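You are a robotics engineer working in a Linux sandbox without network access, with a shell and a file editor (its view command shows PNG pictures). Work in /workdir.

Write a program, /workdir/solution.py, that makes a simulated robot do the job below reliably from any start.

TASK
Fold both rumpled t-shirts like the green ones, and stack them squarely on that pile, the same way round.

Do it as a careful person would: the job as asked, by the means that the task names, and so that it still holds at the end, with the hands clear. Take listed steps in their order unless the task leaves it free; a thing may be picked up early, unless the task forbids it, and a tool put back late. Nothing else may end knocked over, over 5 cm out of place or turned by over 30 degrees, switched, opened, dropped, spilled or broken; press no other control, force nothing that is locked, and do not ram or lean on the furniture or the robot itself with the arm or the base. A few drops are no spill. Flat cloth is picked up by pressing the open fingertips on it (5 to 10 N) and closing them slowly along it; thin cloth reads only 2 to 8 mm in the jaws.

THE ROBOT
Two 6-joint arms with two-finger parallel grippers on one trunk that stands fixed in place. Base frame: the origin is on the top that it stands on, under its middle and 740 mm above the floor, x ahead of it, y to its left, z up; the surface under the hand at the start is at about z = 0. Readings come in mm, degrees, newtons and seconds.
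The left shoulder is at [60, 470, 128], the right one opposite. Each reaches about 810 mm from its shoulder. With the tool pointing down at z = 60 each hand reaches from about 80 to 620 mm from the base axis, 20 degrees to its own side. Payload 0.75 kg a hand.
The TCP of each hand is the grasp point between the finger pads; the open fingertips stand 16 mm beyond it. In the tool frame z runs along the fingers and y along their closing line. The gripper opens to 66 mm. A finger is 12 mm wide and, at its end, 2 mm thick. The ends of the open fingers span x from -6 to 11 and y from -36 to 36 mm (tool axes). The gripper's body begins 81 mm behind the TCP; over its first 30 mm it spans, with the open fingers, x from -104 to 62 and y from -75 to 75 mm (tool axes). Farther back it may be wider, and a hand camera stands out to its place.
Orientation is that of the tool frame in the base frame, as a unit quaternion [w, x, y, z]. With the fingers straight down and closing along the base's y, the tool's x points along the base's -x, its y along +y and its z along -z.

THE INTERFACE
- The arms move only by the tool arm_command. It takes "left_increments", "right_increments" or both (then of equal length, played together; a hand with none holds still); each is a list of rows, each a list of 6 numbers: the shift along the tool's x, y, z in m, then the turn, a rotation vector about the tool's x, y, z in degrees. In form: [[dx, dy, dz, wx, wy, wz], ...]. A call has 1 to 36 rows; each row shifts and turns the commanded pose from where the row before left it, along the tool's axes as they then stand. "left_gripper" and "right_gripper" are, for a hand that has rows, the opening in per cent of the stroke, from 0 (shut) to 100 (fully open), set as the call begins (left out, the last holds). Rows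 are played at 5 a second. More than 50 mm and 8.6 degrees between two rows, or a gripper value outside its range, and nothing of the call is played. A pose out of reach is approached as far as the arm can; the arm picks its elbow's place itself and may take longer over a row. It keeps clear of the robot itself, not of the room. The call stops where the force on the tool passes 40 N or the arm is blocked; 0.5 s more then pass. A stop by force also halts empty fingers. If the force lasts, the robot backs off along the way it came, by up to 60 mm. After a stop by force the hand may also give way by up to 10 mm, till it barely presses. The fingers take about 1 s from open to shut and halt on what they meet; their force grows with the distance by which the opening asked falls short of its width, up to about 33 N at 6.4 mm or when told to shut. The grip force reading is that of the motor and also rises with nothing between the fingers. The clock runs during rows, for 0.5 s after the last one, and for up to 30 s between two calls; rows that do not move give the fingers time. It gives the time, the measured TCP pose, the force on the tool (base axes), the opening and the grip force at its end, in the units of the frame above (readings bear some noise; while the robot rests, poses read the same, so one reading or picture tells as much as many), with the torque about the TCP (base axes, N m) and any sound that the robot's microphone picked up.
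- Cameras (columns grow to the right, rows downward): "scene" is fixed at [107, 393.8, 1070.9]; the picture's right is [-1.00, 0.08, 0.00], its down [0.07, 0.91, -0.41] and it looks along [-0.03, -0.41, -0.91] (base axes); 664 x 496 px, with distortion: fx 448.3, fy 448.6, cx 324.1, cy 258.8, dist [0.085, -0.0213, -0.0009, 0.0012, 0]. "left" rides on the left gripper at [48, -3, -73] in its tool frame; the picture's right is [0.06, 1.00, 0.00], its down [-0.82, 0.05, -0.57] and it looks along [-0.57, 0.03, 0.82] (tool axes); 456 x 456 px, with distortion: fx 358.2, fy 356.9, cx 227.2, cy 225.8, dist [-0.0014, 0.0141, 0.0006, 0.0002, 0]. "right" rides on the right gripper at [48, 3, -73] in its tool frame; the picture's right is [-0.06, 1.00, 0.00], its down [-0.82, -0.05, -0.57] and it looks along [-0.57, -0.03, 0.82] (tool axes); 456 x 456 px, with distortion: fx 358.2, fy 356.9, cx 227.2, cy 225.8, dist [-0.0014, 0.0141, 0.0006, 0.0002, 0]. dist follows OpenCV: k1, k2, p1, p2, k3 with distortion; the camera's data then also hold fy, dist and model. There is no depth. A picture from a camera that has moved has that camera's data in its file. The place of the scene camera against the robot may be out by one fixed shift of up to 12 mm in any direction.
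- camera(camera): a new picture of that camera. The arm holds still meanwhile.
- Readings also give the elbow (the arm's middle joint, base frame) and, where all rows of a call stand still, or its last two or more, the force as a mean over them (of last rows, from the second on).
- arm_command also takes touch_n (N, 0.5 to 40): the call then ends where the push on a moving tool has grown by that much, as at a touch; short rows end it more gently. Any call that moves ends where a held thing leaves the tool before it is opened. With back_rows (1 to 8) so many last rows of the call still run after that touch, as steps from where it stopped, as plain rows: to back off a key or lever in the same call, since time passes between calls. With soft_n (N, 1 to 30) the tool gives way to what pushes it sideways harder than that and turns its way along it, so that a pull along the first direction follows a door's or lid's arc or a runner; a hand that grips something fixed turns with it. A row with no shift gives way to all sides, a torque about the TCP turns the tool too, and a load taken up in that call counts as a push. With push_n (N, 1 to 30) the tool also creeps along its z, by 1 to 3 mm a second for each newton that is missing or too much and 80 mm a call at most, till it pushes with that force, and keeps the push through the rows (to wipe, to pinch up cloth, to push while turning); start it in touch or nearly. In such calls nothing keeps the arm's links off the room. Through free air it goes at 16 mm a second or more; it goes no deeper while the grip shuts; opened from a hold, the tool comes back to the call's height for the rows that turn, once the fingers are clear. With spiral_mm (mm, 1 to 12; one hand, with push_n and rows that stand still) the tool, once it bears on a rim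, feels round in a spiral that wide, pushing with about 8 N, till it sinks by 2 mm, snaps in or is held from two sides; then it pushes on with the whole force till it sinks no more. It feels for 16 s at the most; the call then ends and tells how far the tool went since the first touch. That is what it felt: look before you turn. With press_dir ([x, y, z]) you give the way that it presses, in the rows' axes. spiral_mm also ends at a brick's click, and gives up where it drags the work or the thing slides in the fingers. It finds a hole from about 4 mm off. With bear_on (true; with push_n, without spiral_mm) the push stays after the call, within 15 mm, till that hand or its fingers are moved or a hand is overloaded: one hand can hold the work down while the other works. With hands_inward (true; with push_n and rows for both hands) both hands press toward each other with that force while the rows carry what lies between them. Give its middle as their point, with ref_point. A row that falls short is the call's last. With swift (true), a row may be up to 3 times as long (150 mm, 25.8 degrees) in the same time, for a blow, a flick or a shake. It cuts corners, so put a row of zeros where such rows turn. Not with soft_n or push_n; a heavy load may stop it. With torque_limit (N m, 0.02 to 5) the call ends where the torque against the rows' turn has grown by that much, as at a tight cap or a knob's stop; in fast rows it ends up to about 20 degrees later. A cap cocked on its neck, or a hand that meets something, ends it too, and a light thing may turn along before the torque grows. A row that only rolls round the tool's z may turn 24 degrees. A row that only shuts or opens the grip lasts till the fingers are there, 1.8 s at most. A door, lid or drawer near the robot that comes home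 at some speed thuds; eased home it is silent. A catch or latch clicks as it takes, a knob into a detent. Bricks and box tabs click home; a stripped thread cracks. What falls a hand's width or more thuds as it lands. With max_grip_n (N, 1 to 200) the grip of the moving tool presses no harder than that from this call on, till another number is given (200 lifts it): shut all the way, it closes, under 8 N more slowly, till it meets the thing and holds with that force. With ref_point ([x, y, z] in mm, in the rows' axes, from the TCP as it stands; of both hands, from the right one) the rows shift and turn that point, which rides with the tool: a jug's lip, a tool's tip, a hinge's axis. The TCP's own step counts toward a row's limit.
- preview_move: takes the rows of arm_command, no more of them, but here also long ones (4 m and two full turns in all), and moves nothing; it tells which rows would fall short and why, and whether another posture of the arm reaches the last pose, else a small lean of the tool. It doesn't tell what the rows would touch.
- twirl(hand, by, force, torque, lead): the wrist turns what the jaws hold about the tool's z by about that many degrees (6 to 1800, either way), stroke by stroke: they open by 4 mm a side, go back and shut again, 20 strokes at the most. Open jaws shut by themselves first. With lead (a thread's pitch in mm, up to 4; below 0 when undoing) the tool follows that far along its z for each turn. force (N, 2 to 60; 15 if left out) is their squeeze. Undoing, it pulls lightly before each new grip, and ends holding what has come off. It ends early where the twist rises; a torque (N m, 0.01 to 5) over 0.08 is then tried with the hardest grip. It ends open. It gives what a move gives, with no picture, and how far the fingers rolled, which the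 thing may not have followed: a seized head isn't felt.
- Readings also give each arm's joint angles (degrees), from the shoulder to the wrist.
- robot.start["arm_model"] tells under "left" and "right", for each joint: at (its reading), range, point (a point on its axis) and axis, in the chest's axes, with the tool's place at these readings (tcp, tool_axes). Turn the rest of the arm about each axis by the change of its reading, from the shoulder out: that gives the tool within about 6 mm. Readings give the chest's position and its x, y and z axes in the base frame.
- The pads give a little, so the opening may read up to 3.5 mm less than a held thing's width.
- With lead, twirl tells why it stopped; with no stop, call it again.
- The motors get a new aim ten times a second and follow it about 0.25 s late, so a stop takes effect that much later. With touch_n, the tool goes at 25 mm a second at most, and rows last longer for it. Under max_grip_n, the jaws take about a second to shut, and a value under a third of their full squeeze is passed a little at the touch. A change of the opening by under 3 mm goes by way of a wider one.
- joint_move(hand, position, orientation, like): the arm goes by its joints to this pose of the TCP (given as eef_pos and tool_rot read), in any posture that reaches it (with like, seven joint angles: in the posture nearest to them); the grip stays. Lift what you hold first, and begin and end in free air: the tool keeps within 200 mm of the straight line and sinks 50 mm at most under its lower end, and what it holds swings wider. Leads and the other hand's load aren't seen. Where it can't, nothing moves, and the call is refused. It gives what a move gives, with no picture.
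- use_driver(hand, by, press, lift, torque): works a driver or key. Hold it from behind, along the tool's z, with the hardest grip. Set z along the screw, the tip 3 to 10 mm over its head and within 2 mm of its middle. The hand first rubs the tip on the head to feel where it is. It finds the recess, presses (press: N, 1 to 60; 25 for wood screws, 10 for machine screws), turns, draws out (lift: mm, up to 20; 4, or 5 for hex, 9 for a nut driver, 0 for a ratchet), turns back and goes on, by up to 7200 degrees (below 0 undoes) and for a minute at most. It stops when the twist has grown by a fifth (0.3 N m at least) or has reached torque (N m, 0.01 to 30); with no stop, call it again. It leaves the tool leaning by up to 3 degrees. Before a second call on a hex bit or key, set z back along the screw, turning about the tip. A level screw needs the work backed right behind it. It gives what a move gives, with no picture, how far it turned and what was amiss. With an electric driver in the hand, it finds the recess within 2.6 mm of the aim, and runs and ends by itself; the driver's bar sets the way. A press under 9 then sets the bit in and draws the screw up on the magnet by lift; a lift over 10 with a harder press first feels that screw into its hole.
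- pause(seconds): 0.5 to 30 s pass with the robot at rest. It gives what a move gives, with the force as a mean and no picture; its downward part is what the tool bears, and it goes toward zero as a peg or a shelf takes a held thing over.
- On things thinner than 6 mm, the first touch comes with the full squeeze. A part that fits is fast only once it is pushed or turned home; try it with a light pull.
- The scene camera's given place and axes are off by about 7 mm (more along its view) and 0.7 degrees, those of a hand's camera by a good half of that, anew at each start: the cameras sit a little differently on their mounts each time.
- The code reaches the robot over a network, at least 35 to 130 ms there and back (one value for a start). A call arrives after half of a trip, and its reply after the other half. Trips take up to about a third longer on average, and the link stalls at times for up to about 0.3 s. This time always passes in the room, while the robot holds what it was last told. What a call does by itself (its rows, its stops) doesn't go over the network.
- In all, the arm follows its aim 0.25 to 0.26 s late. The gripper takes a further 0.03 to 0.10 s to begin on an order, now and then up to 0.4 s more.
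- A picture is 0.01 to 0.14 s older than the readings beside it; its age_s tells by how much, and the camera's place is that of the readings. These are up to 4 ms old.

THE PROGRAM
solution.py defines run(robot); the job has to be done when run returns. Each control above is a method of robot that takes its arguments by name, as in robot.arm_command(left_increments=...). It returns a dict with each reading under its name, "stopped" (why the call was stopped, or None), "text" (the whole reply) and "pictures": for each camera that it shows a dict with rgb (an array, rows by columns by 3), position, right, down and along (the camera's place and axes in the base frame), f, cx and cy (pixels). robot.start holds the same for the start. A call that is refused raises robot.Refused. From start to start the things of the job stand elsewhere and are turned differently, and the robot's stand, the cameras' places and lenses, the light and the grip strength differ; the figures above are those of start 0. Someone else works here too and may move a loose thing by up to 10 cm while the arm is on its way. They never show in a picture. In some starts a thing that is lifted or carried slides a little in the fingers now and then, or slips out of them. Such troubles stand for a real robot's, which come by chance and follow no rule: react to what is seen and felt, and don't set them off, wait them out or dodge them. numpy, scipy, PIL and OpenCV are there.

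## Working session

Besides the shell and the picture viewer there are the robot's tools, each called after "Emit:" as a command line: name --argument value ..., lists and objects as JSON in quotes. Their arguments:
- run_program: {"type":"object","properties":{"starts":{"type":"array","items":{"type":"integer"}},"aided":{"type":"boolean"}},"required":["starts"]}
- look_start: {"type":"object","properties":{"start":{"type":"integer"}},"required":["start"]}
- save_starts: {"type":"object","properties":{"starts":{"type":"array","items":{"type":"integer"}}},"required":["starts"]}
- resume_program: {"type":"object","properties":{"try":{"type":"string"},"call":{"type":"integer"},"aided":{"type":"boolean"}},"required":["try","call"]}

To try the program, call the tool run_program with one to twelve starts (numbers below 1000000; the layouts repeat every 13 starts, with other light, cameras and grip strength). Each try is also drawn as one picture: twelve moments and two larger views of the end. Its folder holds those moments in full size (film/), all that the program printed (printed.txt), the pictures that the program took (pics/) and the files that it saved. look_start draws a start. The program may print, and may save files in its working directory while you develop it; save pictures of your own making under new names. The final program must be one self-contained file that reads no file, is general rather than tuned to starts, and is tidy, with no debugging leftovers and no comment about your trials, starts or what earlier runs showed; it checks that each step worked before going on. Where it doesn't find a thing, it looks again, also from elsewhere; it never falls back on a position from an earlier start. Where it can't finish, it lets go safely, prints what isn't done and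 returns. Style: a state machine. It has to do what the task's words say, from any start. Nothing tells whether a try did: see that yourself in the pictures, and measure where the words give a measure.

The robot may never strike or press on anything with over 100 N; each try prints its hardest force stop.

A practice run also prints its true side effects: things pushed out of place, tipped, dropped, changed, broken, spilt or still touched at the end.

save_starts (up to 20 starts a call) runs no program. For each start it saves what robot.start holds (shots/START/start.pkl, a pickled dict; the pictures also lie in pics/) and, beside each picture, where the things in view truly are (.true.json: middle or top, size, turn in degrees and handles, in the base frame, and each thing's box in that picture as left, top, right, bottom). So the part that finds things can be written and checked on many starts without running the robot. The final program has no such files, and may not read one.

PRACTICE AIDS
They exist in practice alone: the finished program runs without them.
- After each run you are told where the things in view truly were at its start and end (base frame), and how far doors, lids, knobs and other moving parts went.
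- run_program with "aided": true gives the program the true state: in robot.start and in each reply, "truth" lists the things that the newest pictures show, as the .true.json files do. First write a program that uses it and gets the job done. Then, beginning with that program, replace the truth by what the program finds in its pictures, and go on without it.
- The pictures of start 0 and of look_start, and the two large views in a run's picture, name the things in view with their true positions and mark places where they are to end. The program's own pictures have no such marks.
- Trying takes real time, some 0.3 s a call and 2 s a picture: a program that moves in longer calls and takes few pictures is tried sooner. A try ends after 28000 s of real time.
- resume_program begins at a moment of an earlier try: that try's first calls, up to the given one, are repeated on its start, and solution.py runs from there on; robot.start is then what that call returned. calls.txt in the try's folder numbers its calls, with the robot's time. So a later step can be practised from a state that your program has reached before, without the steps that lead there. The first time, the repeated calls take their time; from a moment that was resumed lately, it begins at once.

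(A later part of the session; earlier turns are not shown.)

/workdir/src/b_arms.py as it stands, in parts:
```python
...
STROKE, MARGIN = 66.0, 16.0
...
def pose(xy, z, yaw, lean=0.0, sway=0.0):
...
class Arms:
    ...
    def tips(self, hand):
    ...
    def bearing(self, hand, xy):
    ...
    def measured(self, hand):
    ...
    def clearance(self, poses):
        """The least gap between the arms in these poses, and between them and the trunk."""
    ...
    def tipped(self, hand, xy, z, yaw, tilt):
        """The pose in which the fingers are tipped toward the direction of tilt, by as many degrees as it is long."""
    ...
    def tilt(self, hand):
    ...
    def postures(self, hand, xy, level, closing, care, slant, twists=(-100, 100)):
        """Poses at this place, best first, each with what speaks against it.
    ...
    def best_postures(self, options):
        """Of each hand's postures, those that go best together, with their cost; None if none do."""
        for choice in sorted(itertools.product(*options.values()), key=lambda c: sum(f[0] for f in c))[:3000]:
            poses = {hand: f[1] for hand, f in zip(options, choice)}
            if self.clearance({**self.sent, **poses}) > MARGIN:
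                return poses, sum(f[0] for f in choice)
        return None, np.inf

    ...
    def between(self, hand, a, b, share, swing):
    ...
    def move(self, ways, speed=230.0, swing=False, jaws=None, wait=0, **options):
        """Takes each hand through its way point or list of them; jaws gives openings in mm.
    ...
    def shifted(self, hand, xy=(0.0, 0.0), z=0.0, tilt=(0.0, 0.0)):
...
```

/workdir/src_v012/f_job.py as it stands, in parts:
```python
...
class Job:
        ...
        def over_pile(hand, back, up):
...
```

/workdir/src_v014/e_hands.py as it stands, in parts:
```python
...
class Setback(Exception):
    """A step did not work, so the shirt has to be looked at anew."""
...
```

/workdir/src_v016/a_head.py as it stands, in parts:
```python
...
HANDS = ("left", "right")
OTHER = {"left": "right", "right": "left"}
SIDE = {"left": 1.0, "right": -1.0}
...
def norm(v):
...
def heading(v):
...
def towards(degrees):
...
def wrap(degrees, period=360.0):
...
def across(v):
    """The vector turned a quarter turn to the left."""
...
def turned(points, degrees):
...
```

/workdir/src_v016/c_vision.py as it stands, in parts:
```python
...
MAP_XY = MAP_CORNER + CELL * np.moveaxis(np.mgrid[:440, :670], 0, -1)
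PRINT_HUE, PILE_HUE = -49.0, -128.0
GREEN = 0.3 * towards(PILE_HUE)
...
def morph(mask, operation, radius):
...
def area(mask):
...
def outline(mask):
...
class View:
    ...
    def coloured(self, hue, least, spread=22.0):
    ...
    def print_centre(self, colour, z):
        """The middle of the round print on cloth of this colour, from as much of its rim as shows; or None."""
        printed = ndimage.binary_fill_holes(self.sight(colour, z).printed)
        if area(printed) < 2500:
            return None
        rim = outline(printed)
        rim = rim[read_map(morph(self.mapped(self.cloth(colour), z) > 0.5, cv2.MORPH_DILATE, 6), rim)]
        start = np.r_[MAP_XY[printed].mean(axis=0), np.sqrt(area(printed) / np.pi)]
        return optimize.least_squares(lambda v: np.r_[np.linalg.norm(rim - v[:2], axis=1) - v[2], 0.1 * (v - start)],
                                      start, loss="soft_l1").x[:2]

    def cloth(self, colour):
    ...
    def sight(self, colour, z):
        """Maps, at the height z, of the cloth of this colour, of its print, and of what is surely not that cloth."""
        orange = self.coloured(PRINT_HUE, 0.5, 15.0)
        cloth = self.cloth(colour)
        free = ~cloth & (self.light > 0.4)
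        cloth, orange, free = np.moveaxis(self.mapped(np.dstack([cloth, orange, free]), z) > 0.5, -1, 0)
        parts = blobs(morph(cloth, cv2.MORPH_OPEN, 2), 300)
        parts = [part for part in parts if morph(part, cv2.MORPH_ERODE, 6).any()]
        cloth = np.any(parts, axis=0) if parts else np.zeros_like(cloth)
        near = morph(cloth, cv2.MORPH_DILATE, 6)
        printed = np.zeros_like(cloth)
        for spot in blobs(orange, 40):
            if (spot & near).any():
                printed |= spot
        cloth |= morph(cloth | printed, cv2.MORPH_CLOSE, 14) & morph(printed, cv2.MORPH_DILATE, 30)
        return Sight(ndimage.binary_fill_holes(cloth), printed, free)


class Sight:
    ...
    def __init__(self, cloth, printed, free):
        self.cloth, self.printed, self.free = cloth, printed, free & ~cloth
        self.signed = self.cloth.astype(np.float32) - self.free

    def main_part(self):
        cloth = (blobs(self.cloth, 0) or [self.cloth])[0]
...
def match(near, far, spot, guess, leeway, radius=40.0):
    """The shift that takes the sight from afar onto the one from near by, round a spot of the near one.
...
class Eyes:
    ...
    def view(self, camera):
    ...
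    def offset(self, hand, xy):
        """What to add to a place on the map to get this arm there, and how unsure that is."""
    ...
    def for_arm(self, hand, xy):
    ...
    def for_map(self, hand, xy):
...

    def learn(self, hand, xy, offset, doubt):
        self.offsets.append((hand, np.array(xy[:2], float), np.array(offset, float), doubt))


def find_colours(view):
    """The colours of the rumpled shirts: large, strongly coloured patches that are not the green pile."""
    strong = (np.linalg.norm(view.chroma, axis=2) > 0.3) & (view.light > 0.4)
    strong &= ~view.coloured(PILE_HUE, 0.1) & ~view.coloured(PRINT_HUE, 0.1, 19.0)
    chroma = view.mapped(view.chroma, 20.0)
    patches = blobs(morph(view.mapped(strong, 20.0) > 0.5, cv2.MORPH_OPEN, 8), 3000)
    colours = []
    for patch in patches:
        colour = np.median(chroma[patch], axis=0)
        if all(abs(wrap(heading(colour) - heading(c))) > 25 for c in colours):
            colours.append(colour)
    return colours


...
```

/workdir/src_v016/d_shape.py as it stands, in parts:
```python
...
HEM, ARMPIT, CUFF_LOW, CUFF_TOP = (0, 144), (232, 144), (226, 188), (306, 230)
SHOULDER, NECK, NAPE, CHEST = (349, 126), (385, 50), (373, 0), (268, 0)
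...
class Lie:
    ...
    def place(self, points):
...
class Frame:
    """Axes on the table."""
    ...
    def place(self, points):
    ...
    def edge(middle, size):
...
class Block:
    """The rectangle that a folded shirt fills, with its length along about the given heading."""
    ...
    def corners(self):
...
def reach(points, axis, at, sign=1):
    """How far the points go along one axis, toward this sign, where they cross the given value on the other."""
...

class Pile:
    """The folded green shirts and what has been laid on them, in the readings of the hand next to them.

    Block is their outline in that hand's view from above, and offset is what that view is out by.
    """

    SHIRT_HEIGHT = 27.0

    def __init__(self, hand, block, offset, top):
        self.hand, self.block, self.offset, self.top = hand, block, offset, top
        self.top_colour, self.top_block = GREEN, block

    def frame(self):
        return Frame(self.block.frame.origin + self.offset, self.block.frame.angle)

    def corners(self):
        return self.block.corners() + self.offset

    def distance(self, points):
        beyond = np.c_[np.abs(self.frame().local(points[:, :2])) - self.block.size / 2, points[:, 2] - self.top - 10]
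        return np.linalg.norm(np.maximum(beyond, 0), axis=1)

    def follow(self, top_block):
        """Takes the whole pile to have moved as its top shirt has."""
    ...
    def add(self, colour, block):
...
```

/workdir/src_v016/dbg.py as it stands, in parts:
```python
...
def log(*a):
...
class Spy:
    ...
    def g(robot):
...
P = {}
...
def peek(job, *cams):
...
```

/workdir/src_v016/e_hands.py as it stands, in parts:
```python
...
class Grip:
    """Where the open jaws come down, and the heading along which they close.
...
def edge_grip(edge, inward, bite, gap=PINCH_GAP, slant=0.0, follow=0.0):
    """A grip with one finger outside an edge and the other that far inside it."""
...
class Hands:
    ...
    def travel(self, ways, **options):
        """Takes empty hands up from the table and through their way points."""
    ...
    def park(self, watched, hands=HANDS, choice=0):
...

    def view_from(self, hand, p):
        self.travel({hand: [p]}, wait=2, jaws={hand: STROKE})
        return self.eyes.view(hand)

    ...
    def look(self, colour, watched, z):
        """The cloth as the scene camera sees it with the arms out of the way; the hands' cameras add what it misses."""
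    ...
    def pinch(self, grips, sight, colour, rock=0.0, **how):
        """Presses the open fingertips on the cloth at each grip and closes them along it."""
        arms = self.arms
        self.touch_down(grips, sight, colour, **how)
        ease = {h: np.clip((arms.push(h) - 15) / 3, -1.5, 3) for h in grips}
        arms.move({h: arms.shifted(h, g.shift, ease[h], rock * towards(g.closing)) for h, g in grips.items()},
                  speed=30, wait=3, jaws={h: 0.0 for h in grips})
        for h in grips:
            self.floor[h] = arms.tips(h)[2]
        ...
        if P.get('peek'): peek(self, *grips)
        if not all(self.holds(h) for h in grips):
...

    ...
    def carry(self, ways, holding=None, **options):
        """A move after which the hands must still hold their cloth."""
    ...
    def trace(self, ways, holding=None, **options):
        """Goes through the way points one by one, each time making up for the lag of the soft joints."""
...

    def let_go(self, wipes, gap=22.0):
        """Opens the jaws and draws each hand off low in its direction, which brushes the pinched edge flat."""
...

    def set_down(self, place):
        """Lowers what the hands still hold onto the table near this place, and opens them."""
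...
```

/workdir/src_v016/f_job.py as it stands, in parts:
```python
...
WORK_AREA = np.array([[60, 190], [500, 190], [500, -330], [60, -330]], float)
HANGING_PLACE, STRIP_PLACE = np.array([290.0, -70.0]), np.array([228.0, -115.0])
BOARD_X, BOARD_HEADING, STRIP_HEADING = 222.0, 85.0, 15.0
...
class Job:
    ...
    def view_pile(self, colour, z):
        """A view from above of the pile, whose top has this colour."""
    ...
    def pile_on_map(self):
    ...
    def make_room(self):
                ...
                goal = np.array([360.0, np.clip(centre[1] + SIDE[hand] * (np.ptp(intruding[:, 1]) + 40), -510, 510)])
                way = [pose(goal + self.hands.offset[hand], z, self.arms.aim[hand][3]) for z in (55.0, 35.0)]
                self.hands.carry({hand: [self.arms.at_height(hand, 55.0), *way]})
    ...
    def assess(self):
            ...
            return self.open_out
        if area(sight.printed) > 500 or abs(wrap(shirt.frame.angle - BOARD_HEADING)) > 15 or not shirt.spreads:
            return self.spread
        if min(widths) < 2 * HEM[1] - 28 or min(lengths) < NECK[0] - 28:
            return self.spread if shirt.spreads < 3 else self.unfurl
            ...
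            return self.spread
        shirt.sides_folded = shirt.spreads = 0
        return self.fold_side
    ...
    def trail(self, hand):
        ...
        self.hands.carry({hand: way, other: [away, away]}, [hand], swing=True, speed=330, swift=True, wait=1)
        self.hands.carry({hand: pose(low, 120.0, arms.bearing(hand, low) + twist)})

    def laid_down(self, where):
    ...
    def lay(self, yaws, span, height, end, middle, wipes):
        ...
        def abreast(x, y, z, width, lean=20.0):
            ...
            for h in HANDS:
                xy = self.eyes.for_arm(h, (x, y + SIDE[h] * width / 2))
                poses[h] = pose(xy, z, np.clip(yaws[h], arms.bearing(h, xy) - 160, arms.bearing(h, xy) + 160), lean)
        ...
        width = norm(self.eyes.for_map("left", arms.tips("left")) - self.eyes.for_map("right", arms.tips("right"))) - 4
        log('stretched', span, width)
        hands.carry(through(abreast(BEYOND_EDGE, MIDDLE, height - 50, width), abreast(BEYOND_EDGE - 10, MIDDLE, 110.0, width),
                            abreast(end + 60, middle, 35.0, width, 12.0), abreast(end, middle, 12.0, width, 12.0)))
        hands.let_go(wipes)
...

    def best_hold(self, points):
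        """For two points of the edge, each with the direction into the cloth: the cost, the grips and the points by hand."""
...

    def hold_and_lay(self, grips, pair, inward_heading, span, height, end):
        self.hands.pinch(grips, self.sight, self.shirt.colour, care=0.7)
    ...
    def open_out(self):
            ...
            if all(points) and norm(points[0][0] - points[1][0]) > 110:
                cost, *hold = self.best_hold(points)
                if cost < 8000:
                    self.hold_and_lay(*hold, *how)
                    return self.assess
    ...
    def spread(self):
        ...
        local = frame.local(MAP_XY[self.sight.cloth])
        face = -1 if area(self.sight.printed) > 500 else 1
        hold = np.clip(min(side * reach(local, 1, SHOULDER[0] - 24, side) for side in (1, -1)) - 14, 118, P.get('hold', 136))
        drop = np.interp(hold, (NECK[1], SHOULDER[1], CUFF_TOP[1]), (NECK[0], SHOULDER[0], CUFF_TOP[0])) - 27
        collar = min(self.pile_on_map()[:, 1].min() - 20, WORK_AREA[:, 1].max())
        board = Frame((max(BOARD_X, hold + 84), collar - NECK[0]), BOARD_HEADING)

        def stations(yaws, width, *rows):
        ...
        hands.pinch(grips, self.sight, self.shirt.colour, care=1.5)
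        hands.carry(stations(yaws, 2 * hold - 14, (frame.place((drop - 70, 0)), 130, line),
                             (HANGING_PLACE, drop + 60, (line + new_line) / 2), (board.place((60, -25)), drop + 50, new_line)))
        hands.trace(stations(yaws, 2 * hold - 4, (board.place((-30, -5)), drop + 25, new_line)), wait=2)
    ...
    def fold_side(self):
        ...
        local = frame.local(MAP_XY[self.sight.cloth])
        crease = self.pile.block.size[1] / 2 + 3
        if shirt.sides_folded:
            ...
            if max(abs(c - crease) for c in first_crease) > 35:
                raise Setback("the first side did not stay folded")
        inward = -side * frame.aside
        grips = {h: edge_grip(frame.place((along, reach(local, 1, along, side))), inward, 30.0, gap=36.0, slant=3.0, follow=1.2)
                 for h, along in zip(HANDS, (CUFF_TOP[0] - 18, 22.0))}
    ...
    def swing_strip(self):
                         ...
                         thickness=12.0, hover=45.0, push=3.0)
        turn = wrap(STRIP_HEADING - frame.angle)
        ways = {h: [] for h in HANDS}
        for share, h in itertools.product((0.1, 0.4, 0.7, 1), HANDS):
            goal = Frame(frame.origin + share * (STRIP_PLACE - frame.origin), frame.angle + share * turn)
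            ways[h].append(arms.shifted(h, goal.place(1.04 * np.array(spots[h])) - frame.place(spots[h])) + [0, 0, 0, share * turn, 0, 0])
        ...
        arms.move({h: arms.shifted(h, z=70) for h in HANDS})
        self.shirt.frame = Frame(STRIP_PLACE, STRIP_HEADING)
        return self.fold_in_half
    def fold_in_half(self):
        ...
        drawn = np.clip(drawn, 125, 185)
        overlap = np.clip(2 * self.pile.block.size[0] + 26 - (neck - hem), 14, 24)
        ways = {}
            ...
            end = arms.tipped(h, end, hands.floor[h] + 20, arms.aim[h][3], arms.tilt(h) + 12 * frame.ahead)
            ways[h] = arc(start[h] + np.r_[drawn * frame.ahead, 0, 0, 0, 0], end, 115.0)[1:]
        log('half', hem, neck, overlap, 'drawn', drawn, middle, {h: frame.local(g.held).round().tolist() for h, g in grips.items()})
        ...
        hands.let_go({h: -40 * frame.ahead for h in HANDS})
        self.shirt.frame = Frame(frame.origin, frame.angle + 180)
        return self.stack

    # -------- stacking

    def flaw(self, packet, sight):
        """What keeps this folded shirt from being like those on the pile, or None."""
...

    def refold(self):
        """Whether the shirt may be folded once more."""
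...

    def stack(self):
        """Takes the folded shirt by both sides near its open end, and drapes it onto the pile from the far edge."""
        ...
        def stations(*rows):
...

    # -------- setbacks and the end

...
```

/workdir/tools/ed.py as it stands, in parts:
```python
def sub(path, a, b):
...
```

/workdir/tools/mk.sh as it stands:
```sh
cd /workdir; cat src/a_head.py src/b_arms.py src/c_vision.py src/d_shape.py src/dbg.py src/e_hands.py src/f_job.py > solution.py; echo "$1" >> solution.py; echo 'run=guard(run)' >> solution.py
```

```bash
cd /workdir; cat > /tmp/p17.py <<'E'
exec(open('/workdir/tools/ed.py').read())
# 1 print
sub('c_vision.py','PRINT_HUE, PILE_HUE = -49.0, -128.0','PRINT_HUE, PILE_HUE = -53.0, -130.0')
sub('c_vision.py','cv2.MORPH_DILATE, 6), rim)]','cv2.MORPH_DILATE, 10), rim)]')
sub('c_vision.py','near = morph(cloth, cv2.MORPH_DILATE, 6)','near = morph(cloth, cv2.MORPH_DILATE, 14)')
sub('c_vision.py','~view.coloured(PRINT_HUE, 0.1, 19.0)','~view.coloured(PRINT_HUE, 0.1, 15.0)')
sub('c_vision.py','orange = self.coloured(PRINT_HUE, 0.5, 15.0)','orange = self.coloured(PRINT_HUE, 0.5, 12.0)')
# 2 fixed stations
sub('c_vision.py','''    def learn(self''','''    def on_map(self, xy):
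        """Where a place that is given from the robot's base lies on the map."""
        return np.mean([self.for_map(h, xy) for h in HANDS], axis=0)

    def learn(self''')
sub('f_job.py','xy = self.eyes.for_arm(h, (x, y + SIDE[h] * width / 2))','xy = self.eyes.for_arm(h, self.eyes.on_map((x, y)) + (0, SIDE[h] * width / 2))')
sub('f_job.py','''        log('stretched', span, width)
''','''        log('stretched', span, width)
        middle = min(middle, self.pile.corners()[:, 1].min() - 45 - width / 2)
''')
sub('f_job.py','''way = [pose(goal + self.hands.offset[hand], z,''','''way = [pose(goal, z,''')
sub('f_job.py','''- 14, 118, P.get('hold', 136))
''','''- 14, 118, 130)
        hold = hold if face > 0 else P.get('over', 100.0)
''')
sub('f_job.py','''board = Frame((max(BOARD_X, hold + 84), collar - NECK[0]), BOARD_HEADING)''','''board = Frame((self.eyes.on_map((BOARD_X, 0.0))[0], collar - NECK[0]), BOARD_HEADING)''')
sub('f_job.py','''        collar = min(self.pile_on_map()[:, 1].min() - 20, WORK_AREA[:, 1].max())''','''        collar = min(self.pile_on_map()[:, 1].min() - 20, WORK_AREA[:, 1].max() + 20)''')
sub('f_job.py','''        hands.carry(stations(yaws, 2 * hold - 14, (frame.place((drop - 70, 0)), 130, line),
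                             (HANGING_PLACE, drop + 60, (line + new_line) / 2), (board.place((60, -25)), drop + 50, new_line)))''',
'''        hands.carry(stations(yaws, 2 * hold - 22, (frame.place((drop - 70, 0)), 130, line),
                             (self.eyes.on_map(HANGING_PLACE), drop + 60, (line + new_line) / 2),
                             (board.place((60, -25)), drop + 50, new_line)))''')
sub('f_job.py','''        turn = wrap(STRIP_HEADING - frame.angle)
''','''        place, turn = self.eyes.on_map(STRIP_PLACE), wrap(STRIP_HEADING - frame.angle)
''')
sub('f_job.py','share * (STRIP_PLACE - frame.origin)','share * (place - frame.origin)')
sub('f_job.py','Frame(STRIP_PLACE, STRIP_HEADING)','Frame(place, STRIP_HEADING)')
# 3 assess, face-aware hold
between('f_job.py','''        if min(widths) < 2 * HEM[1] - 28''','''        shirt.sides_folded = shirt.spreads = 0''','''        if min(widths) < 2 * HEM[1] - 28 or min(lengths) < NECK[0] - 36 or min(sleeves) < 22 - 8 * shirt.spreads:
            return self.open_out
''')
between('f_job.py','    def best_hold','    def hold_and_lay','''    def best_hold(self, points, face_up):
        """For two points of the edge, each with the direction into the cloth: the grips and the points by hand, or None.

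        Which hand takes which point decides whether the shirt is turned over; face_up tells how it should come to lie.
        """
        choices = []
        for pair in (points, points[::-1]):
            grips = {h: Grip(xy + 16 * inward, heading(inward) + 90) for h, (xy, inward) in zip(HANDS, pair)}
            line = pair[0][0] - pair[1][0]
            cost = self.hands.postures(grips, 0.7)[1] + 0.5 * wrap(heading(line) - 90) ** 2
            turns_over = (pair[0][1] + pair[1][1]) @ across(line) > 0
            if cost < 8500:
                choices.append((cost + 3000 * ((self.sight.face_up != turns_over) != face_up), grips, pair))
        return min(choices, key=lambda c: c[0])[1:] if choices else None

''')
sub('f_job.py','''                cost, *hold = self.best_hold(points)
                if cost < 8000:
''','''                hold = self.best_hold(points, face_up=points is not hems)
                if hold:
''')
sub('c_vision.py','''        self.signed = self.cloth.astype(np.float32) - self.free
''','''        self.signed = self.cloth.astype(np.float32) - self.free
        self.face_up = area(printed) > 500
''')
sub('f_job.py','if area(sight.printed) > 500 or abs(wrap','if sight.face_up or abs(wrap')
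sub('f_job.py','face = -1 if area(self.sight.printed) > 500 else 1','face = -1 if self.sight.face_up else 1')
# 4 pinch stop, hover clearance, trail wait
sub('e_hands.py','''        arms.move({h: arms.shifted(h, g.shift, ease[h], rock * towards(g.closing)) for h, g in grips.items()},
                  speed=30, wait=3, jaws={h: 0.0 for h in grips})
''','''        closed = {h: arms.shifted(h, g.shift, ease[h], rock * towards(g.closing)) for h, g in grips.items()}
        try:
            arms.move(closed, speed=30, wait=3, jaws=dict.fromkeys(grips, 0.0))
        except Blocked:
            # Cloth that bunches under the fingertips can stop them; a little higher they shut.
            arms.move({h: pose(p, arms.tips(h)[2] + 3, *p[3:]) for h, p in closed.items()},
                      speed=30, wait=4, jaws=dict.fromkeys(grips, 0.0))
''')
sub('b_arms.py','''            if self.clearance({**self.sent, **poses}) > MARGIN:
''','''            raised = {hand: p + [0, 0, 100, 0, 0, 0] for hand, p in poses.items()}
            if self.clearance({**self.sent, **poses}) > MARGIN and (len(poses) == 2 or self.clearance({**self.sent, **raised}) > 0):
''')
sub('f_job.py','self.hands.carry({hand: pose(low, 120.0, arms.bearing(hand, low) + twist)})','self.hands.carry({hand: pose(low, 120.0, arms.bearing(hand, low) + twist)}, wait=2)')
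# side fold width
sub('f_job.py','''                raise Setback("the first side did not stay folded")
''','''                raise Setback("the first side did not stay folded")
            crease += np.clip(crease - np.mean(first_crease), -6, 12)
''')
sub('f_job.py','crease = self.pile.block.size[1] / 2 + 3','crease = self.pile.block.size[1] / 2 + 2')
# 7 half fold
sub('f_job.py','np.clip(2 * self.pile.block.size[0] + 26 - (neck - hem), 14, 24)','np.clip(2 * self.pile.block.size[0] + 36 - (neck - hem), 20, 28)')
sub('f_job.py','end, 115.0)[1:]','end, 130.0)[1:]')
E
python3 /tmp/p17.py; grep -n "links\b" src/b_arms.py | head; cat tools/mock.py
```

```text
77:    def links(self, hand, p, leans):
91:        fingers, wrist, elbow = self.links(hand, p, leans)
104:        fingers, wrist, elbow = (v[0] for v in self.links(hand, p, [p[4]]))
110:        _, wrist, elbow = (v[0] for v in self.links(hand, p, [p[4]]))
import sys,os,pickle,runpy,json,glob,time,numpy as np,cv2
sys.path.insert(0,'/workdir/tools')
from geo import project
from scipy.spatial.transform import Rotation as R
class Robot:
    class Refused(Exception): pass
    def __init__(s,st):
        s.start=pickle.load(open(f'/workdir/shots/{st}/start.pkl','rb'))
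        s.start['truth']=json.load(open(f'/workdir/shots/{st}/pics/000_scene.true.json'))['things']
        s.s=dict(s.start);s.rel={};s.scene=s.start['pictures']['scene']
        for h in('left','right'):
            p,M=s.pose(h);c=s.start['pictures'][h]
            s.rel[h]={k:M.T@(c[k]-(p if k=='position' else 0)) for k in('position','right','down','along')}
    def load(s,f): s.scene=pickle.load(open(f,'rb'))['pictures']['scene']
    def draw(s,poly,colour=(75,120,150)):
        s.scene=dict(s.scene);im=s.scene['rgb'].copy()
        def px(q): q=np.array(q,float);return project(s.scene,np.c_[q,np.full(len(q),4)]).round().astype(np.int32)
        u,v=px([[100,-250]])[0];g=im[v,u].astype(float)
        cv2.fillPoly(im,[px([[30,190],[530,190],[530,-340],[30,-340]])],g.tolist());cv2.fillPoly(im,[px(poly)],(g*colour/160).tolist());s.scene['rgb']=im
    def ground(s,p): return 41 if 240<p[0]<460 and 195<p[1]<390 else 3
    def pose(s,h):
        q=s.s[h+'_tool_rot'];return np.array(s.s[h+'_eef_pos']),R.from_quat([*q[1:],q[0]]).as_matrix()
    def arm_command(s,**k):
        json.dumps(k);s.s=dict(s.s);m=3 if k.get('swift') else 1
        ls={len(k[a]) for a in k if 'incr' in a};assert len(ls)==1 and 1<=max(ls)<=36
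        s.s['stopped']=None
        for h in('left','right'):
            if h+'_increments' not in k: continue
            p,M=s.pose(h)
            for i,r in enumerate(k[h+'_increments']):
                assert np.linalg.norm(r[:3])<=.05*m and np.linalg.norm(r[3:])<=8.6*m
                p=p+M@r[:3]*1000;M=M@R.from_rotvec(r[3:],degrees=True).as_matrix()
                if 'touch_n' in k and i>=2: s.s['stopped']='the force on the tool changed by as much as was asked';break
            if 'push_n' in k:
                t=p+M@[2,0,16];p=p+M[:,2]*(s.ground(t)-t[2])/M[2,2]
            q=R.from_matrix(M).as_quat();s.s[h+'_eef_pos']=p.round(1).tolist();s.s[h+'_tool_rot']=[q[3],*q[:3]]
            if h+'_gripper' in k: s.s[h+'_opening']=max(3,k[h+'_gripper']*.66)
        s.s['clock']+=max(ls)*.2+.6
        return {**s.s,'pictures':{},'text':''}
    def pause(s,seconds):
        s.s['clock']+=seconds;return s.s
    def camera(s,camera):
        c=dict(s.scene)
        if camera!='scene':
            c=dict(s.start['pictures'][camera]);p,M=s.pose(camera)
            for k,v in s.rel[camera].items(): c[k]=M@v+(p if k=='position' else 0)
            v,u=np.mgrid[:c['rgb'].shape[0],:c['rgb'].shape[1]]
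            d=((u-c['cx'])/c['f'])[...,None]*c['right']+((v-c['cy'])/c['f'])[...,None]*c['down']+c['along']
            P=c['position']+d*((s.ground(p)-c['position'][2])/np.minimum(d[...,2],-.01))[...,None]
            uv=project(s.scene,P).astype(np.float32);c['rgb']=cv2.remap(s.scene['rgb'],uv[...,0],uv[...,1],cv2.INTER_LINEAR)
        return {'pictures':{camera:c},'truth':s.start['truth'],'text':'','stopped':None}
def setup(st,as_start=None):
    d=f'/tmp/mock_start{as_start or st}';os.system(f'rm -rf {d}');os.makedirs(d);os.chdir(d)
    G={};exec(compile(open('/workdir/solution.py').read(),'/workdir/solution.py','exec'),G);r=Robot(st);J=G['Job'](G['Spy'](r))
    A=J.arms;plan=A.plan
    def checked(ways,speed,swing):
        rows=plan(ways,speed,swing);n=len(next(iter(rows.values())))
        c=min(A.clearance({h:rows[h][i] if h in rows else A.sent[h] for h in G['HANDS']}) for i in range(n))
        st=max(A.strain(h,p,[p[4]])[0] for h in rows for p in rows[h]);tw=max(abs(p[3]-A.bearing(h,p)) for h in rows for p in rows[h])
        ro=max(A.forearm_roll(h,p)*(abs(p[5])>2) for h in rows for p in rows[h])
        if c<8 or st>0 or tw>165 or ro>65: print('   WARN clear %.0f strain %.0f twist %.0f roll %.0f'%(c,st,tw,ro),{h:np.round(rows[h][-1]).tolist() for h in rows})
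        return rows
    A.plan=checked
    def go(name):
        t=time.time();c=r.s['clock']
        try: nx=getattr(J,name)();nx=nx and nx.__name__
        except G['Setback'] as e: nx='SETBACK '+str(e)
        print(name,'->',nx,'sim %.0f cpu %.1f'%(r.s['clock']-c,time.time()-t))
    return G,r,J,go
```

```bash
cd /workdir; cat > /tmp/p18.py <<'E'
exec(open('/workdir/tools/ed.py').read())
sub('b_arms.py','(len(poses) == 2 or self.clearance({**self.sent, **raised}) > 0)','self.clearance({**self.sent, **raised}) > 0')
sub('f_job.py','turns_over = (pair[0][1] + pair[1][1]) @ across(line) > 0','turns_over = (self.shirt.last_seen.mean(axis=0) - pair[0][0]) @ across(line) > 0')
between('e_hands.py','    def let_go','    def set_down','''    def let_go(self, wipes, gap=22.0, rise=0.0):
        """Opens the jaws and draws each hand off low in its direction, which brushes the pinched edge flat."""
        arms = self.arms
        ways = {h: [arms.measured(h) + np.r_[share * wipe, (0.3 + 0.7 * share) * rise, 0, 0, 0] for share in (0.5, 1)]
                for h, wipe in wipes.items()}
        arms.move({h: arms.shifted(h, z=0.3 * rise) for h in wipes}, jaws=dict.fromkeys(wipes, gap))
        if any(wipe.any() for wipe in wipes.values()):
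            self.trace(ways, [], speed=120)
        arms.move({h: arms.shifted(h, 0.2 * wipe, 75) for h, wipe in wipes.items()})

''')
between('d_shape.py','class Pile:','    def frame(self):','''class Pile:
    """The folded green shirts and what has been laid on them, as the hand next to them sees them from above.

    Block is the outline of the green ones in that view; offsets takes a place in it to each arm's readings.
    """

    SHIRT_HEIGHT = 27.0

    def __init__(self, hand, block, offset, top):
        self.hand, self.block, self.top = hand, block, top
        self.offsets = dict.fromkeys(HANDS, offset)
        self.top_colour, self.top_block = GREEN, block

''')
sub('d_shape.py','self.block.frame.origin + self.offset,','self.block.frame.origin + self.offsets[self.hand],')
sub('d_shape.py','''        return self.block.corners() + self.offset
''','''        return self.block.corners() + self.offsets[self.hand]

    def goal(self):
        """Where the next shirt goes: midway between the green ones and the top one."""
        green, top = self.block.frame, self.top_block.frame
        return Frame((green.origin + top.origin) / 2, green.angle + wrap(top.angle - green.angle) / 2)
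''')
sub('f_job.py','''        self.shirt.frame = Frame(frame.origin, frame.angle + 180)
        return self.stack
''','''        self.shirt.frame = Frame(frame.origin, frame.angle + 180)
        return self.aim_at_pile
''')
between('f_job.py','    def flaw(','    def refold','''    def flaw(self, packet, sight, leeway=0.0):
        """What keeps this folded shirt from being like those on the pile, or None."""
        if np.abs(packet.size - self.pile.block.size - (2, 7)).max() > 21:
            return "is not the size of the green ones"
        if packet.sticks_out > 17 or packet.full < 0.92:
            return "is not folded square"
        if area(sight.printed) < 2500 or abs(packet.frame.local(MAP_XY[sight.printed].mean(axis=0))[1]) > 22 + leeway:
            return "does not show its front in the middle"
        return None

''')
between('f_job.py','    def stack(self):','    # -------- setbacks','''    def over_pile(self, hand, xy, height, yaw, tilt):
        """The pose at this place of the next shirt on the pile. At full stretch the far arm cannot tip its hand sideways."""
        pile = self.pile
        p = self.arms.tipped(hand, pile.goal().place(xy) + pile.offsets[hand], pile.top + height, yaw, tilt)
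        return p if hand == pile.hand else pose(p, *p[2:5])

    def aim_at_pile(self):
        """Holds each hand over a corner of the pile as it will lay the shirt down, to see what its readings are out by."""
        pile, level = self.pile, self.pile.top - 12
        above = self.view_pile(pile.top_colour, pile.top).sight(pile.top_colour, level).main_part()
        log('pile again', Block(above.cloth, pile.block.frame.angle).frame.origin - pile.top_block.frame.origin, Block(above.cloth, pile.block.frame.angle).size)
        pile.follow(Block(above.cloth, pile.block.frame.angle))
        goal = pile.goal()
        for hand in (pile.hand, OTHER[pile.hand]):
            corner = (pile.block.size / 2 - (10, 30)) * (1, -SIDE[hand])
            for _ in range(2):
                p = self.over_pile(hand, corner, 50.0, wrap(goal.angle + 180), 23 * SIDE[hand] * goal.aside)
                near = self.hands.view_from(hand, p + [0, 0, 50, 0, 0, 0], p).sight(pile.top_colour, level)
                offset, agreement = match(near, above, self.arms.tips(hand)[:2], pile.offsets[hand], 30.0)
                log('aim', hand, pile.offsets[hand], offset, agreement, self.arms.measured(hand))
                if agreement > 0.88:
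                    change, pile.offsets[hand] = norm(offset - pile.offsets[hand]), offset
                    if change < 18:
                        break
        return self.stack

    def stack(self):
        """Takes the folded shirt by both sides near its open end, and drapes it onto the pile from the far edge."""
        arms, hands, pile = self.arms, self.hands, self.pile
        packet = Block(self.look(self.shirt, 12.0).cloth, self.shirt.frame.angle)
        flaw = self.flaw(packet, self.sight, leeway=10.0)
        log('packet', packet.frame.origin, packet.frame.angle, packet.size, packet.sticks_out, packet.full, flaw)
        if flaw and (self.refold() or packet.size.max() > 260):
            return self.unfurl
        frame, goal = packet.frame, pile.goal()
        local = frame.local(MAP_XY[self.sight.cloth])
        along = packet.size[0] / 2 - 52
        grips = {h: edge_grip(frame.place((along, reach(local, 1, along, -SIDE[h]))), SIDE[h] * frame.aside,
                              33.0, gap=45.0, slant=11.0, follow=0.7) for h in HANDS}
        hands.pinch(grips, self.sight, self.shirt.colour, rock=12.0, care=10.0, thickness=12.0, hover=45.0, push=5.0, twists=(-70, 115))
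        turn, drop = wrap(goal.angle - frame.angle), along + packet.size[0] / 2
        grasps = {h: (arms.aim[h][3] + turn, turned(arms.tilt(h), turn)) for h in HANDS}

        def stations(*rows):
            return {h: [self.over_pile(h, frame.local(grips[h].held) - (back * drop, 3 * SIDE[h]), 21 + up * drop, *grasps[h])
                        for back, up in rows] for h in HANDS}

        hands.carry({h: [arms.shifted(h, -0.1 * drop * frame.ahead, 0.5 * drop),
                         arms.shifted(h, -0.6 * drop * frame.ahead, pile.top + drop + 65)] for h in HANDS}, speed=150)
        hands.trace(stations((0.35, 1.35)), speed=170)
        if P.get('peek'): peek(self, 'scene')
        hands.trace(stations((0.75, 1.15)), speed=120, wait=1)
        hands.trace(stations((0.62, 0.7), (0.3, 0.45), (0.05, 0.2), (0, 0.05), (0, 0)), speed=120)
        if P.get('peek'): peek(self, 'scene')
        for hand, rise in ((OTHER[pile.hand], 16.0), (pile.hand, 6.0)):
            hands.let_go({hand: -35 * SIDE[hand] * goal.aside}, gap=26.0, rise=rise)
        self.laid_down(self.pile_on_map())
        return self.check_stack

    def check_stack(self):
        pile, colour = self.pile, self.shirt.colour
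        self.hands.park(self.shirt.last_seen, [OTHER[pile.hand]])
        height = pile.top + pile.SHIRT_HEIGHT
        sight = self.view_pile(colour, height).sight(colour, height - 12).main_part()
        block = Block(sight.cloth, pile.block.frame.angle)
        edges = np.percentile(pile.block.frame.local(outline(sight.cloth)), (4, 96), axis=0)
        flaw = self.flaw(block, sight)
        if np.abs(np.abs(edges) - pile.block.size / 2 - 2).max() > 23:
            flaw = "does not lie squarely on the pile"
        log('stacked', pile.block.frame.local(block.frame.origin), wrap(block.frame.angle - pile.block.frame.angle), block.size, block.sticks_out, block.full, np.abs(edges) - pile.block.size / 2, flaw)
        if flaw and self.refold():
            return self.assess
        if flaw:
            self.faults.append(f"a stacked shirt {flaw}")
        pile.add(colour, block)
        self.stacked.append(self.shirt)
        return self.next_shirt

''')
sub('e_hands.py','''    def view_from(self, hand, p):
        self.travel({hand: [p]}, wait=2''','''    def view_from(self, hand, *way):
        self.travel({hand: way}, wait=2''')
E
python3 /tmp/p18.py; sed -i "s/;go('stack')/;go('aim_at_pile');go('stack')/" /tmp/m3.py; sed -i 's/J.pile.offset\*=0/J.pile.offsets={h:np.zeros(2) for h in ("left","right")}/; s/J.flaw=lambda \*a:None/J.flaw=lambda *a,**k:None;J.pile.top_block=J.pile.block/' /tmp/m3.py; sh tools/mk.sh "LIMIT=2;MAXCLOCK=680;P=dict(peeks=dict(stack=1))"; python3 /tmp/m3.py; python3 /tmp/m3.py 63 | tail -12; cat /tmp/m4.py; python3 /tmp/m4.py
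```

```text
[    3] pinch {'left': [100.0, 73.0, 22.0, -88.0, 0.0, 3.0], 'right': [105.0, -188.0, 22.0, 92.0, 1.0, -3.0]} 28.77
[    4] pinch {'left': [101.0, 74.0, 22.0, -88.0, 0.0, 3.0], 'right': [104.0, -187.0, 22.0, 92.0, 1.0, -3.0]} 29.22
[    6] pinch {'left': [406.0, 78.0, 22.0, -90.0, -2.0, -2.0], 'right': [406.0, -183.0, 22.0, 90.0, -2.0, 2.0]} 28.8
[    8] pinch {'left': [408.0, 72.0, 22.0, -90.0, -2.0, -2.0], 'right': [407.0, -187.0, 22.0, 90.0, -2.0, 2.0]} 27.39
[   10] pinch {'left': [125.0, 156.0, 22.0, -5.0, 3.0, -1.0], 'right': [382.0, 130.0, 22.0, 40.0, 36.0, -18.0]} 24.9
[   11] pinch {'left': [125.0, 156.0, 22.0, -5.0, 3.0, -1.0], 'right': [382.0, 128.0, 22.0, 40.0, 36.0, -18.0]} 25.3
survey -> measure_pile sim 1 cpu 0.4
measure_pile -> next_shirt sim 9 cpu 0.9
next_shirt -> make_room sim 0 cpu 0.0
assess -> spread sim 2 cpu 0.5
   WARN clear 81 strain 14 twist 120 roll 0 {'left': [353.0, -239.0, 345.0, -185.0, 89.0, -0.0], 'right': [96.0, -217.0, 345.0, -5.0, -1.0, 0.0]}
   WARN clear 66 strain 0 twist 120 roll 0 {'left': [354.0, -169.0, 250.0, -185.0, 55.0, -0.0], 'right': [97.0, -147.0, 250.0, -5.0, 11.0, -0.0]}
spread -> assess sim 24 cpu 1.5
assess -> spread sim 4 cpu 0.4
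   WARN clear 81 strain 14 twist 120 roll 0 {'left': [352.0, -240.0, 345.0, -185.0, 89.0, -0.0], 'right': [96.0, -218.0, 345.0, -5.0, -1.0, 0.0]}
   WARN clear 65 strain 2 twist 120 roll 0 {'left': [354.0, -169.0, 250.0, -185.0, 55.0, -0.0], 'right': [97.0, -148.0, 250.0, -5.0, 11.0, -0.0]}
spread -> assess sim 24 cpu 1.3
assess -> spread sim 4 cpu 0.4
   WARN clear 6 strain 0 twist 127 roll 0 {'left': [119.0, 77.0, 130.0, -5.0, 32.0, 0.0], 'right': [372.0, 52.0, 130.0, 175.0, 22.0, -0.0]}
spread -> assess sim 23 cpu 1.4
assess -> spread sim 4 cpu 0.4
   WARN clear 6 strain 0 twist 127 roll 0 {'left': [118.0, 78.0, 130.0, -5.0, 32.0, 0.0], 'right': [371.0, 53.0, 130.0, 175.0, 22.0, -0.0]}
spread -> assess sim 23 cpu 1.2
assess -> fold_side sim 4 cpu 0.4
   WARN clear 6 strain 0 twist 81 roll 0 {'left': [119.0, 78.0, 130.0, -5.0, 32.0, -0.0], 'right': [373.0, 55.0, 133.0, -5.0, 22.0, -0.0]}
spread -> assess sim 23 cpu 1.3
assess -> fold_side sim 3 cpu 0.4
   WARN clear 6 strain 0 twist 81 roll 0 {'left': [119.0, 78.0, 130.0, -5.0, 32.0, -0.0], 'right': [374.0, 54.0, 133.0, -5.0, 22.0, -0.0]}
spread -> assess sim 23 cpu 1.1
   WARN clear 76 strain 0 twist 72 roll 0 {'left': [380.0, 470.0, 200.0, 0.0, 0.0, 0.0], 'right': [380.0, -470.0, 200.0, 0.0, 0.0, 0.0]}
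assess -> fold_side sim 3 cpu 0.4
fold_side -> fold_side sim 18 cpu 0.9
fold_side -> swing_strip sim 20 cpu 0.8
swing_strip -> fold_in_half sim 15 cpu 0.8
   WARN clear 5 strain 0 twist 65 roll 29 {'left': [338.0, -15.0, 139.0, -75.0, 19.0, 1.0], 'right': [371.0, -146.0, 139.0, 105.0, 20.0, 21.0]}
   WARN clear 6 strain 0 twist 57 roll 29 {'left': [227.0, -43.0, 108.0, -75.0, 19.0, 9.0], 'right': [261.0, -177.0, 109.0, 105.0, 26.0, 15.0]}
   WARN clear 3 strain 0 twist 36 roll 38 {'left': [124.0, -70.0, 21.0, -75.0, 19.0, 13.0], 'right': [159.0, -207.0, 23.0, 105.0, 24.0, 12.0]}
   WARN clear -9 strain 0 twist 35 roll 25 {'left': [116.0, -72.0, 96.0, -75.0, 19.0, 13.0], 'right': [151.0, -209.0, 98.0, 105.0, 4.0, 12.0]}
fold_in_half -> aim_at_pile sim 24 cpu 1.1
   WARN clear -4 strain 0 twist 37 roll 17 {'left': [323.0, 275.0, 300.0, 0.0, -11.0, -9.0]}
aim_at_pile -> stack sim 8 cpu 0.6
   WARN clear 24 strain 5 twist 75 roll 23 {'left': [359.0, 336.0, 247.0, 0.0, 9.0, -21.0], 'right': [367.0, 240.0, 247.0, -0.0, 78.0, 0.0]}
   WARN clear 60 strain 15 twist 65 roll 23 {'left': [416.0, 336.0, 219.0, 0.0, 8.0, -22.0], 'right': [422.0, 238.0, 218.0, -0.0, 80.0, -0.0]}
   WARN clear 59 strain 14 twist 64 roll 24 {'left': [397.0, 336.0, 155.0, 0.0, 8.0, -21.0], 'right': [405.0, 240.0, 154.0, -0.0, 73.0, -0.0]}
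   WARN clear 59 strain 5 twist 67 roll 25 {'left': [352.0, 336.0, 120.0, 0.0, 10.0, -21.0], 'right': [360.0, 240.0, 119.0, -0.0, 66.0, -0.0]}
stack -> check_stack sim 32 cpu 1.2
check_stack -> next_shirt sim 5 cpu 0.3
recover -> stack sim 5 cpu 0.1
8
finish -> None sim 1 cpu 0.1
   WARN clear 3 strain 0 twist 36 roll 38 {'left': [124.0, -70.0, 21.0, -75.0, 19.0, 13.0], 'right': [159.0, -207.0, 23.0, 105.0, 24.0, 12.0]}
   WARN clear -9 strain 0 twist 35 roll 25 {'left': [116.0, -72.0, 96.0, -75.0, 19.0, 13.0], 'right': [151.0, -209.0, 98.0, 105.0, 4.0, 12.0]}
fold_in_half -> aim_at_pile sim 24 cpu 1.5
   WARN clear -4 strain 0 twist 37 roll 17 {'left': [323.0, 275.0, 300.0, 0.0, -11.0, -9.0]}
aim_at_pile -> stack sim 8 cpu 0.7
   WARN clear 94 strain 6 twist 66 roll 23 {'left': [408.0, 356.0, 246.0, 0.0, 7.0, -22.0], 'right': [403.0, 226.0, 245.0, -0.0, 79.0, -0.0]}
   WARN clear 93 strain 3 twist 65 roll 23 {'left': [389.0, 356.0, 182.0, 0.0, 7.0, -22.0], 'right': [385.0, 226.0, 182.0, -0.0, 70.0, -0.0]}
stack -> check_stack sim 32 cpu 1.4
check_stack -> assess sim 5 cpu 0.3
recover -> stack sim 5 cpu 0.1
8
finish -> None sim 1 cpu 0.1
import sys;sys.path.insert(0,'/workdir/tools')
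from mock import *
G,r,J,go=setup(7,13)
fs=sorted(glob.glob('/workdir/runs/007_start7/rec/*scene.pkl'));r.load(fs[0])
for s in 'survey measure_pile next_shirt make_room assess unfurl'.split(): go(s)
r.load(fs[-1]);go('assess');go('open_out')
survey -> measure_pile sim 1 cpu 0.3
measure_pile -> next_shirt sim 9 cpu 0.9
next_shirt -> make_room sim 0 cpu 0.0
make_room -> make_room sim 12 cpu 0.8
assess -> unfurl sim 1 cpu 0.2
unfurl -> SETBACK the hands cannot get at the cloth sim 16 cpu 1.4
assess -> open_out sim 2 cpu 0.3
open_out -> assess sim 20 cpu 1.7
```

```bash
cd /workdir; ls runs/016_start41/rec/state_1[4-9]*; sh tools/mk.sh "LIMIT=1;MAXCLOCK=680;P=dict(peeks=dict(stack=2))
def RESUME(robot):
    job,state=restore(robot,'/workdir/runs/016_start41/rec/state_160.gz')
    job.pile.offsets=dict.fromkeys(HANDS,job.pile.offset)
    return job,job.aim_at_pile"
```

```text
runs/016_start41/rec/state_141.gz
runs/016_start41/rec/state_160.gz
runs/016_start41/rec/state_189.gz
runs/016_start41/rec/state_192.gz
runs/016_start41/rec/state_194.gz
```

Emit:
resume_program --try "016_start41" --call 160 --aided true

```text
start 41: the program ran to its end; ended at 277 s after 55 calls; force stops 0; side effects: none; picture: runs/017_start41/film.png
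truly, at the start (base frame, mm): yellow t-shirt middle [377.0, -374.0, 22.0], its own corners (two of the hem, then the upper outer ends) [[409.0, -353.0, 6.0], [428.0, -363.0, 2.0], [355.0, -322.0, 3.0], [451.0, -420.0, 1.0]], the middle of its top edge [335.0, -393.0, 4.0], 25% lying open; blue t-shirt middle [82.0, 243.0, 22.0], its own corners (two of the hem, then the upper outer ends) [[167.0, 226.0, 2.0], [110.0, 322.0, 1.0], [49.0, 324.0, 1.0], [163.0, 153.0, 1.0]], the middle of its top edge [24.0, 261.0, 2.0], 25% lying open; folded green t-shirt middle [350.0, 294.0, 30.0], turned 91.0 degrees; folded green t-shirt middle [344.0, 289.0, 10.0], turned 89.0 degrees
truly, at the end (base frame, mm): yellow t-shirt middle [364.0, -460.0, 20.0], its own corners (two of the hem, then the upper outer ends) [[390.0, -431.0, 8.0], [409.0, -435.0, 2.0], [338.0, -402.0, 2.0], [446.0, -482.0, 1.0]], the middle of its top edge [320.0, -476.0, 4.0], 24% lying open; blue t-shirt middle [355.0, 293.0, 57.0], its own corners (two of the hem, then the upper outer ends) [[270.0, 265.0, 47.0], [257.0, 333.0, 53.0], [385.0, 294.0, 46.0], [355.0, 320.0, 66.0]], the middle of its top edge [281.0, 305.0, 51.0], 27% lying open; folded green t-shirt middle [348.0, 294.0, 30.0], turned 92.0 degrees; folded green t-shirt middle [342.0, 289.0, 10.0], turned 89.0 degrees; red plug middle [292.0, -698.0, 7.0], turned 0.0 degrees
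Not done: only 1 of the 2 shirts folded and stacked.
```

```bash
cd /workdir; cut -c1-190 runs/017_start41/log.txt | grep -v "t=" ; grep "pic " runs/017_start41/log.txt | awk '{printf "%s%s ", $3,$5}'; python3 tools/stk.py 017 p
```

```text
[  907] STATE aim_at_pile
[  910]    #162 pic left
[  910] pile again [-2.4, 1.1] [189.0, 172.2]
[  913]    #164 pic left
[  914] aim left [-9.8, 2.2] [-17.8, 4.2] 0.99 [272.7, 354.8, 85.5, -1.9, 11.0, -19.5]
[  917]    #166 pic right
[  917] aim right [-9.8, 2.2] [-11.8, -23.8] 1.0 [270.9, 242.0, 68.9, -1.5, 51.3, -0.8]
[  920]    #168 pic right
[  920] aim right [-11.8, -23.8] [-11.8, -25.8] 0.99 [269.3, 217.5, 71.1, -1.1, 43.4, -1.0]
[  920] STATE stack
[  923]    resync left [5.8, 0.9, 2.6, -0.3, -0.5, 0.1]
[  923]    resync right [-2.1, -2.5, 8.5, 0.3, -0.7, 0.0]
[  924]    #170 pic scene
[  925] look 32840.0 0.0
[  925] packet [286.9, -103.9] -169.17 [192.7, 171.5] 4.73 0.99 None
[  925] pinch {'left': [231.0, -44.0, 22.0, 11.0, 11.0, -1.0], 'right': [256.0, -187.0, 22.0, 11.0, 1.0, 15.0]} 17.12
[  929]    #172 pic scene
[  930]    #173 pic left
[  930] match left [236.4, -41.6] guess [2.0, -5.6] got [-0.0, 0.4] 0.99
[  931]    #174 pic right
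[  931] match right [253.8, -187.7] guess [-1.6, -2.1] got [-5.6, -2.1] 0.99
[  950] contact left miss [-0.7, 1.8] z 1.11 F 12.4
[  950] contact right miss [-0.1, -0.6] z 5.13 F 13.2
[  952]    #177 pic left
[  954]    #178 pic right
[  973] pinched left miss [1.1, 0.5] 5.95 5.6
[  973] pinched right miss [-2.4, 1.8] 11.84 6.7
[  975]    #180 pic left
[  978]    #181 pic right
[ 1040]    traced {'left': [-2, 3, -6, 0, 0, 0], 'right': [3, -1, 10, 0, -51, 0]}
[ 1043]    #184 pic scene
[ 1046]    #185 pic scene
[ 1063]    traced {'left': [7, 2, -1, 0, 0, 0], 'right': [2, -3, 0, 0, -60, 0]}
[ 1066]    #187 pic scene
[ 1085]    traced {'left': [-5, 0, -1, 0, 0, 0], 'right': [-3, 0, -11, 0, -50, 0]}
[ 1088]    #189 pic scene
[ 1099]    traced {'left': [-1, -3, 1, 0, 0, 0], 'right': [0, 1, -2, 0, -38, 0]}
[ 1101]    #191 pic scene
[ 1110]    traced {'left': [0, -1, 0, 0, 0, 0], 'right': [-1, 3, 7, 0, -30, 0]}
[ 1112]    #193 pic scene
[ 1120]    traced {'left': [-1, -1, -5, 1, -1, 0], 'right': [-2, 1, -2, 0, -29, 0]}
[ 1122]    #195 pic scene
[ 1131]    traced {'left': [-1, -1, 0, 0, 0, 0], 'right': [-1, 1, 1, 0, -28, 0]}
[ 1134]    #197 pic scene
[ 1136]    #198 pic scene
[ 1153]    traced {'right': [2, -1, 13, 0, 1, 0]}
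[ 1155]    #201 pic scene
[ 1162]    traced {'right': [0, 0, -1, 0, 0, 0]}
[ 1164]    #203 pic scene
[ 1180]    traced {'left': [-2, 2, 2, 0, 0, 0]}
[ 1182]    #207 pic scene
[ 1187]    traced {'left': [0, 0, -1, 0, 0, 0]}
[ 1189]    #209 pic scene
[ 1194] STATE check_stack
[ 1197]    resync right [0.5, -1.3, 6.0, -0.3, -0.0, -0.1]
[ 1199]    #213 pic left
[ 1199] stacked [7.4, -1.6] -2.98 [178.1, 186.4] 6.55 0.97 [[-9.7, 10.6], [4.2, 8.1]] None
[ 1199] STATE next_shirt
[ 1199] STATE finish
[ 1201]    resync left [-3.3, -2.9, 3.3, -0.3, 0.7, -0.1]
[ 1202]    #215 pic scene
#162left #164left #166right #168right #170scene #172scene #173left #174right #177left #178right #180left #181right #184scene #185scene #187scene #189scene #191scene #193scene #195scene #197scene #198scene #201scene #203scene #207scene #209scene #213left #215scene start41 170 packet [286.9, -103.9] -169.17 [192.7, 171.5] 4.73 0.99 None
       blue t [301, -97, 15] None 42.0 None box [ 288. -102.] [172. 194.] 
start41 213 stacked [7.4, -1.6] -2.98 [178.1, 186.4] 6.55 0.97 [[-9.7, 10.6], [4.2, 8.1]] None
       blue t [355, 293, 57] None 83.0 None box [347. 288.] [177. 159.] 
       folded [348, 294, 30] [180.0, 199.0, 20.0] None None box [0. 0.] [] 
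```

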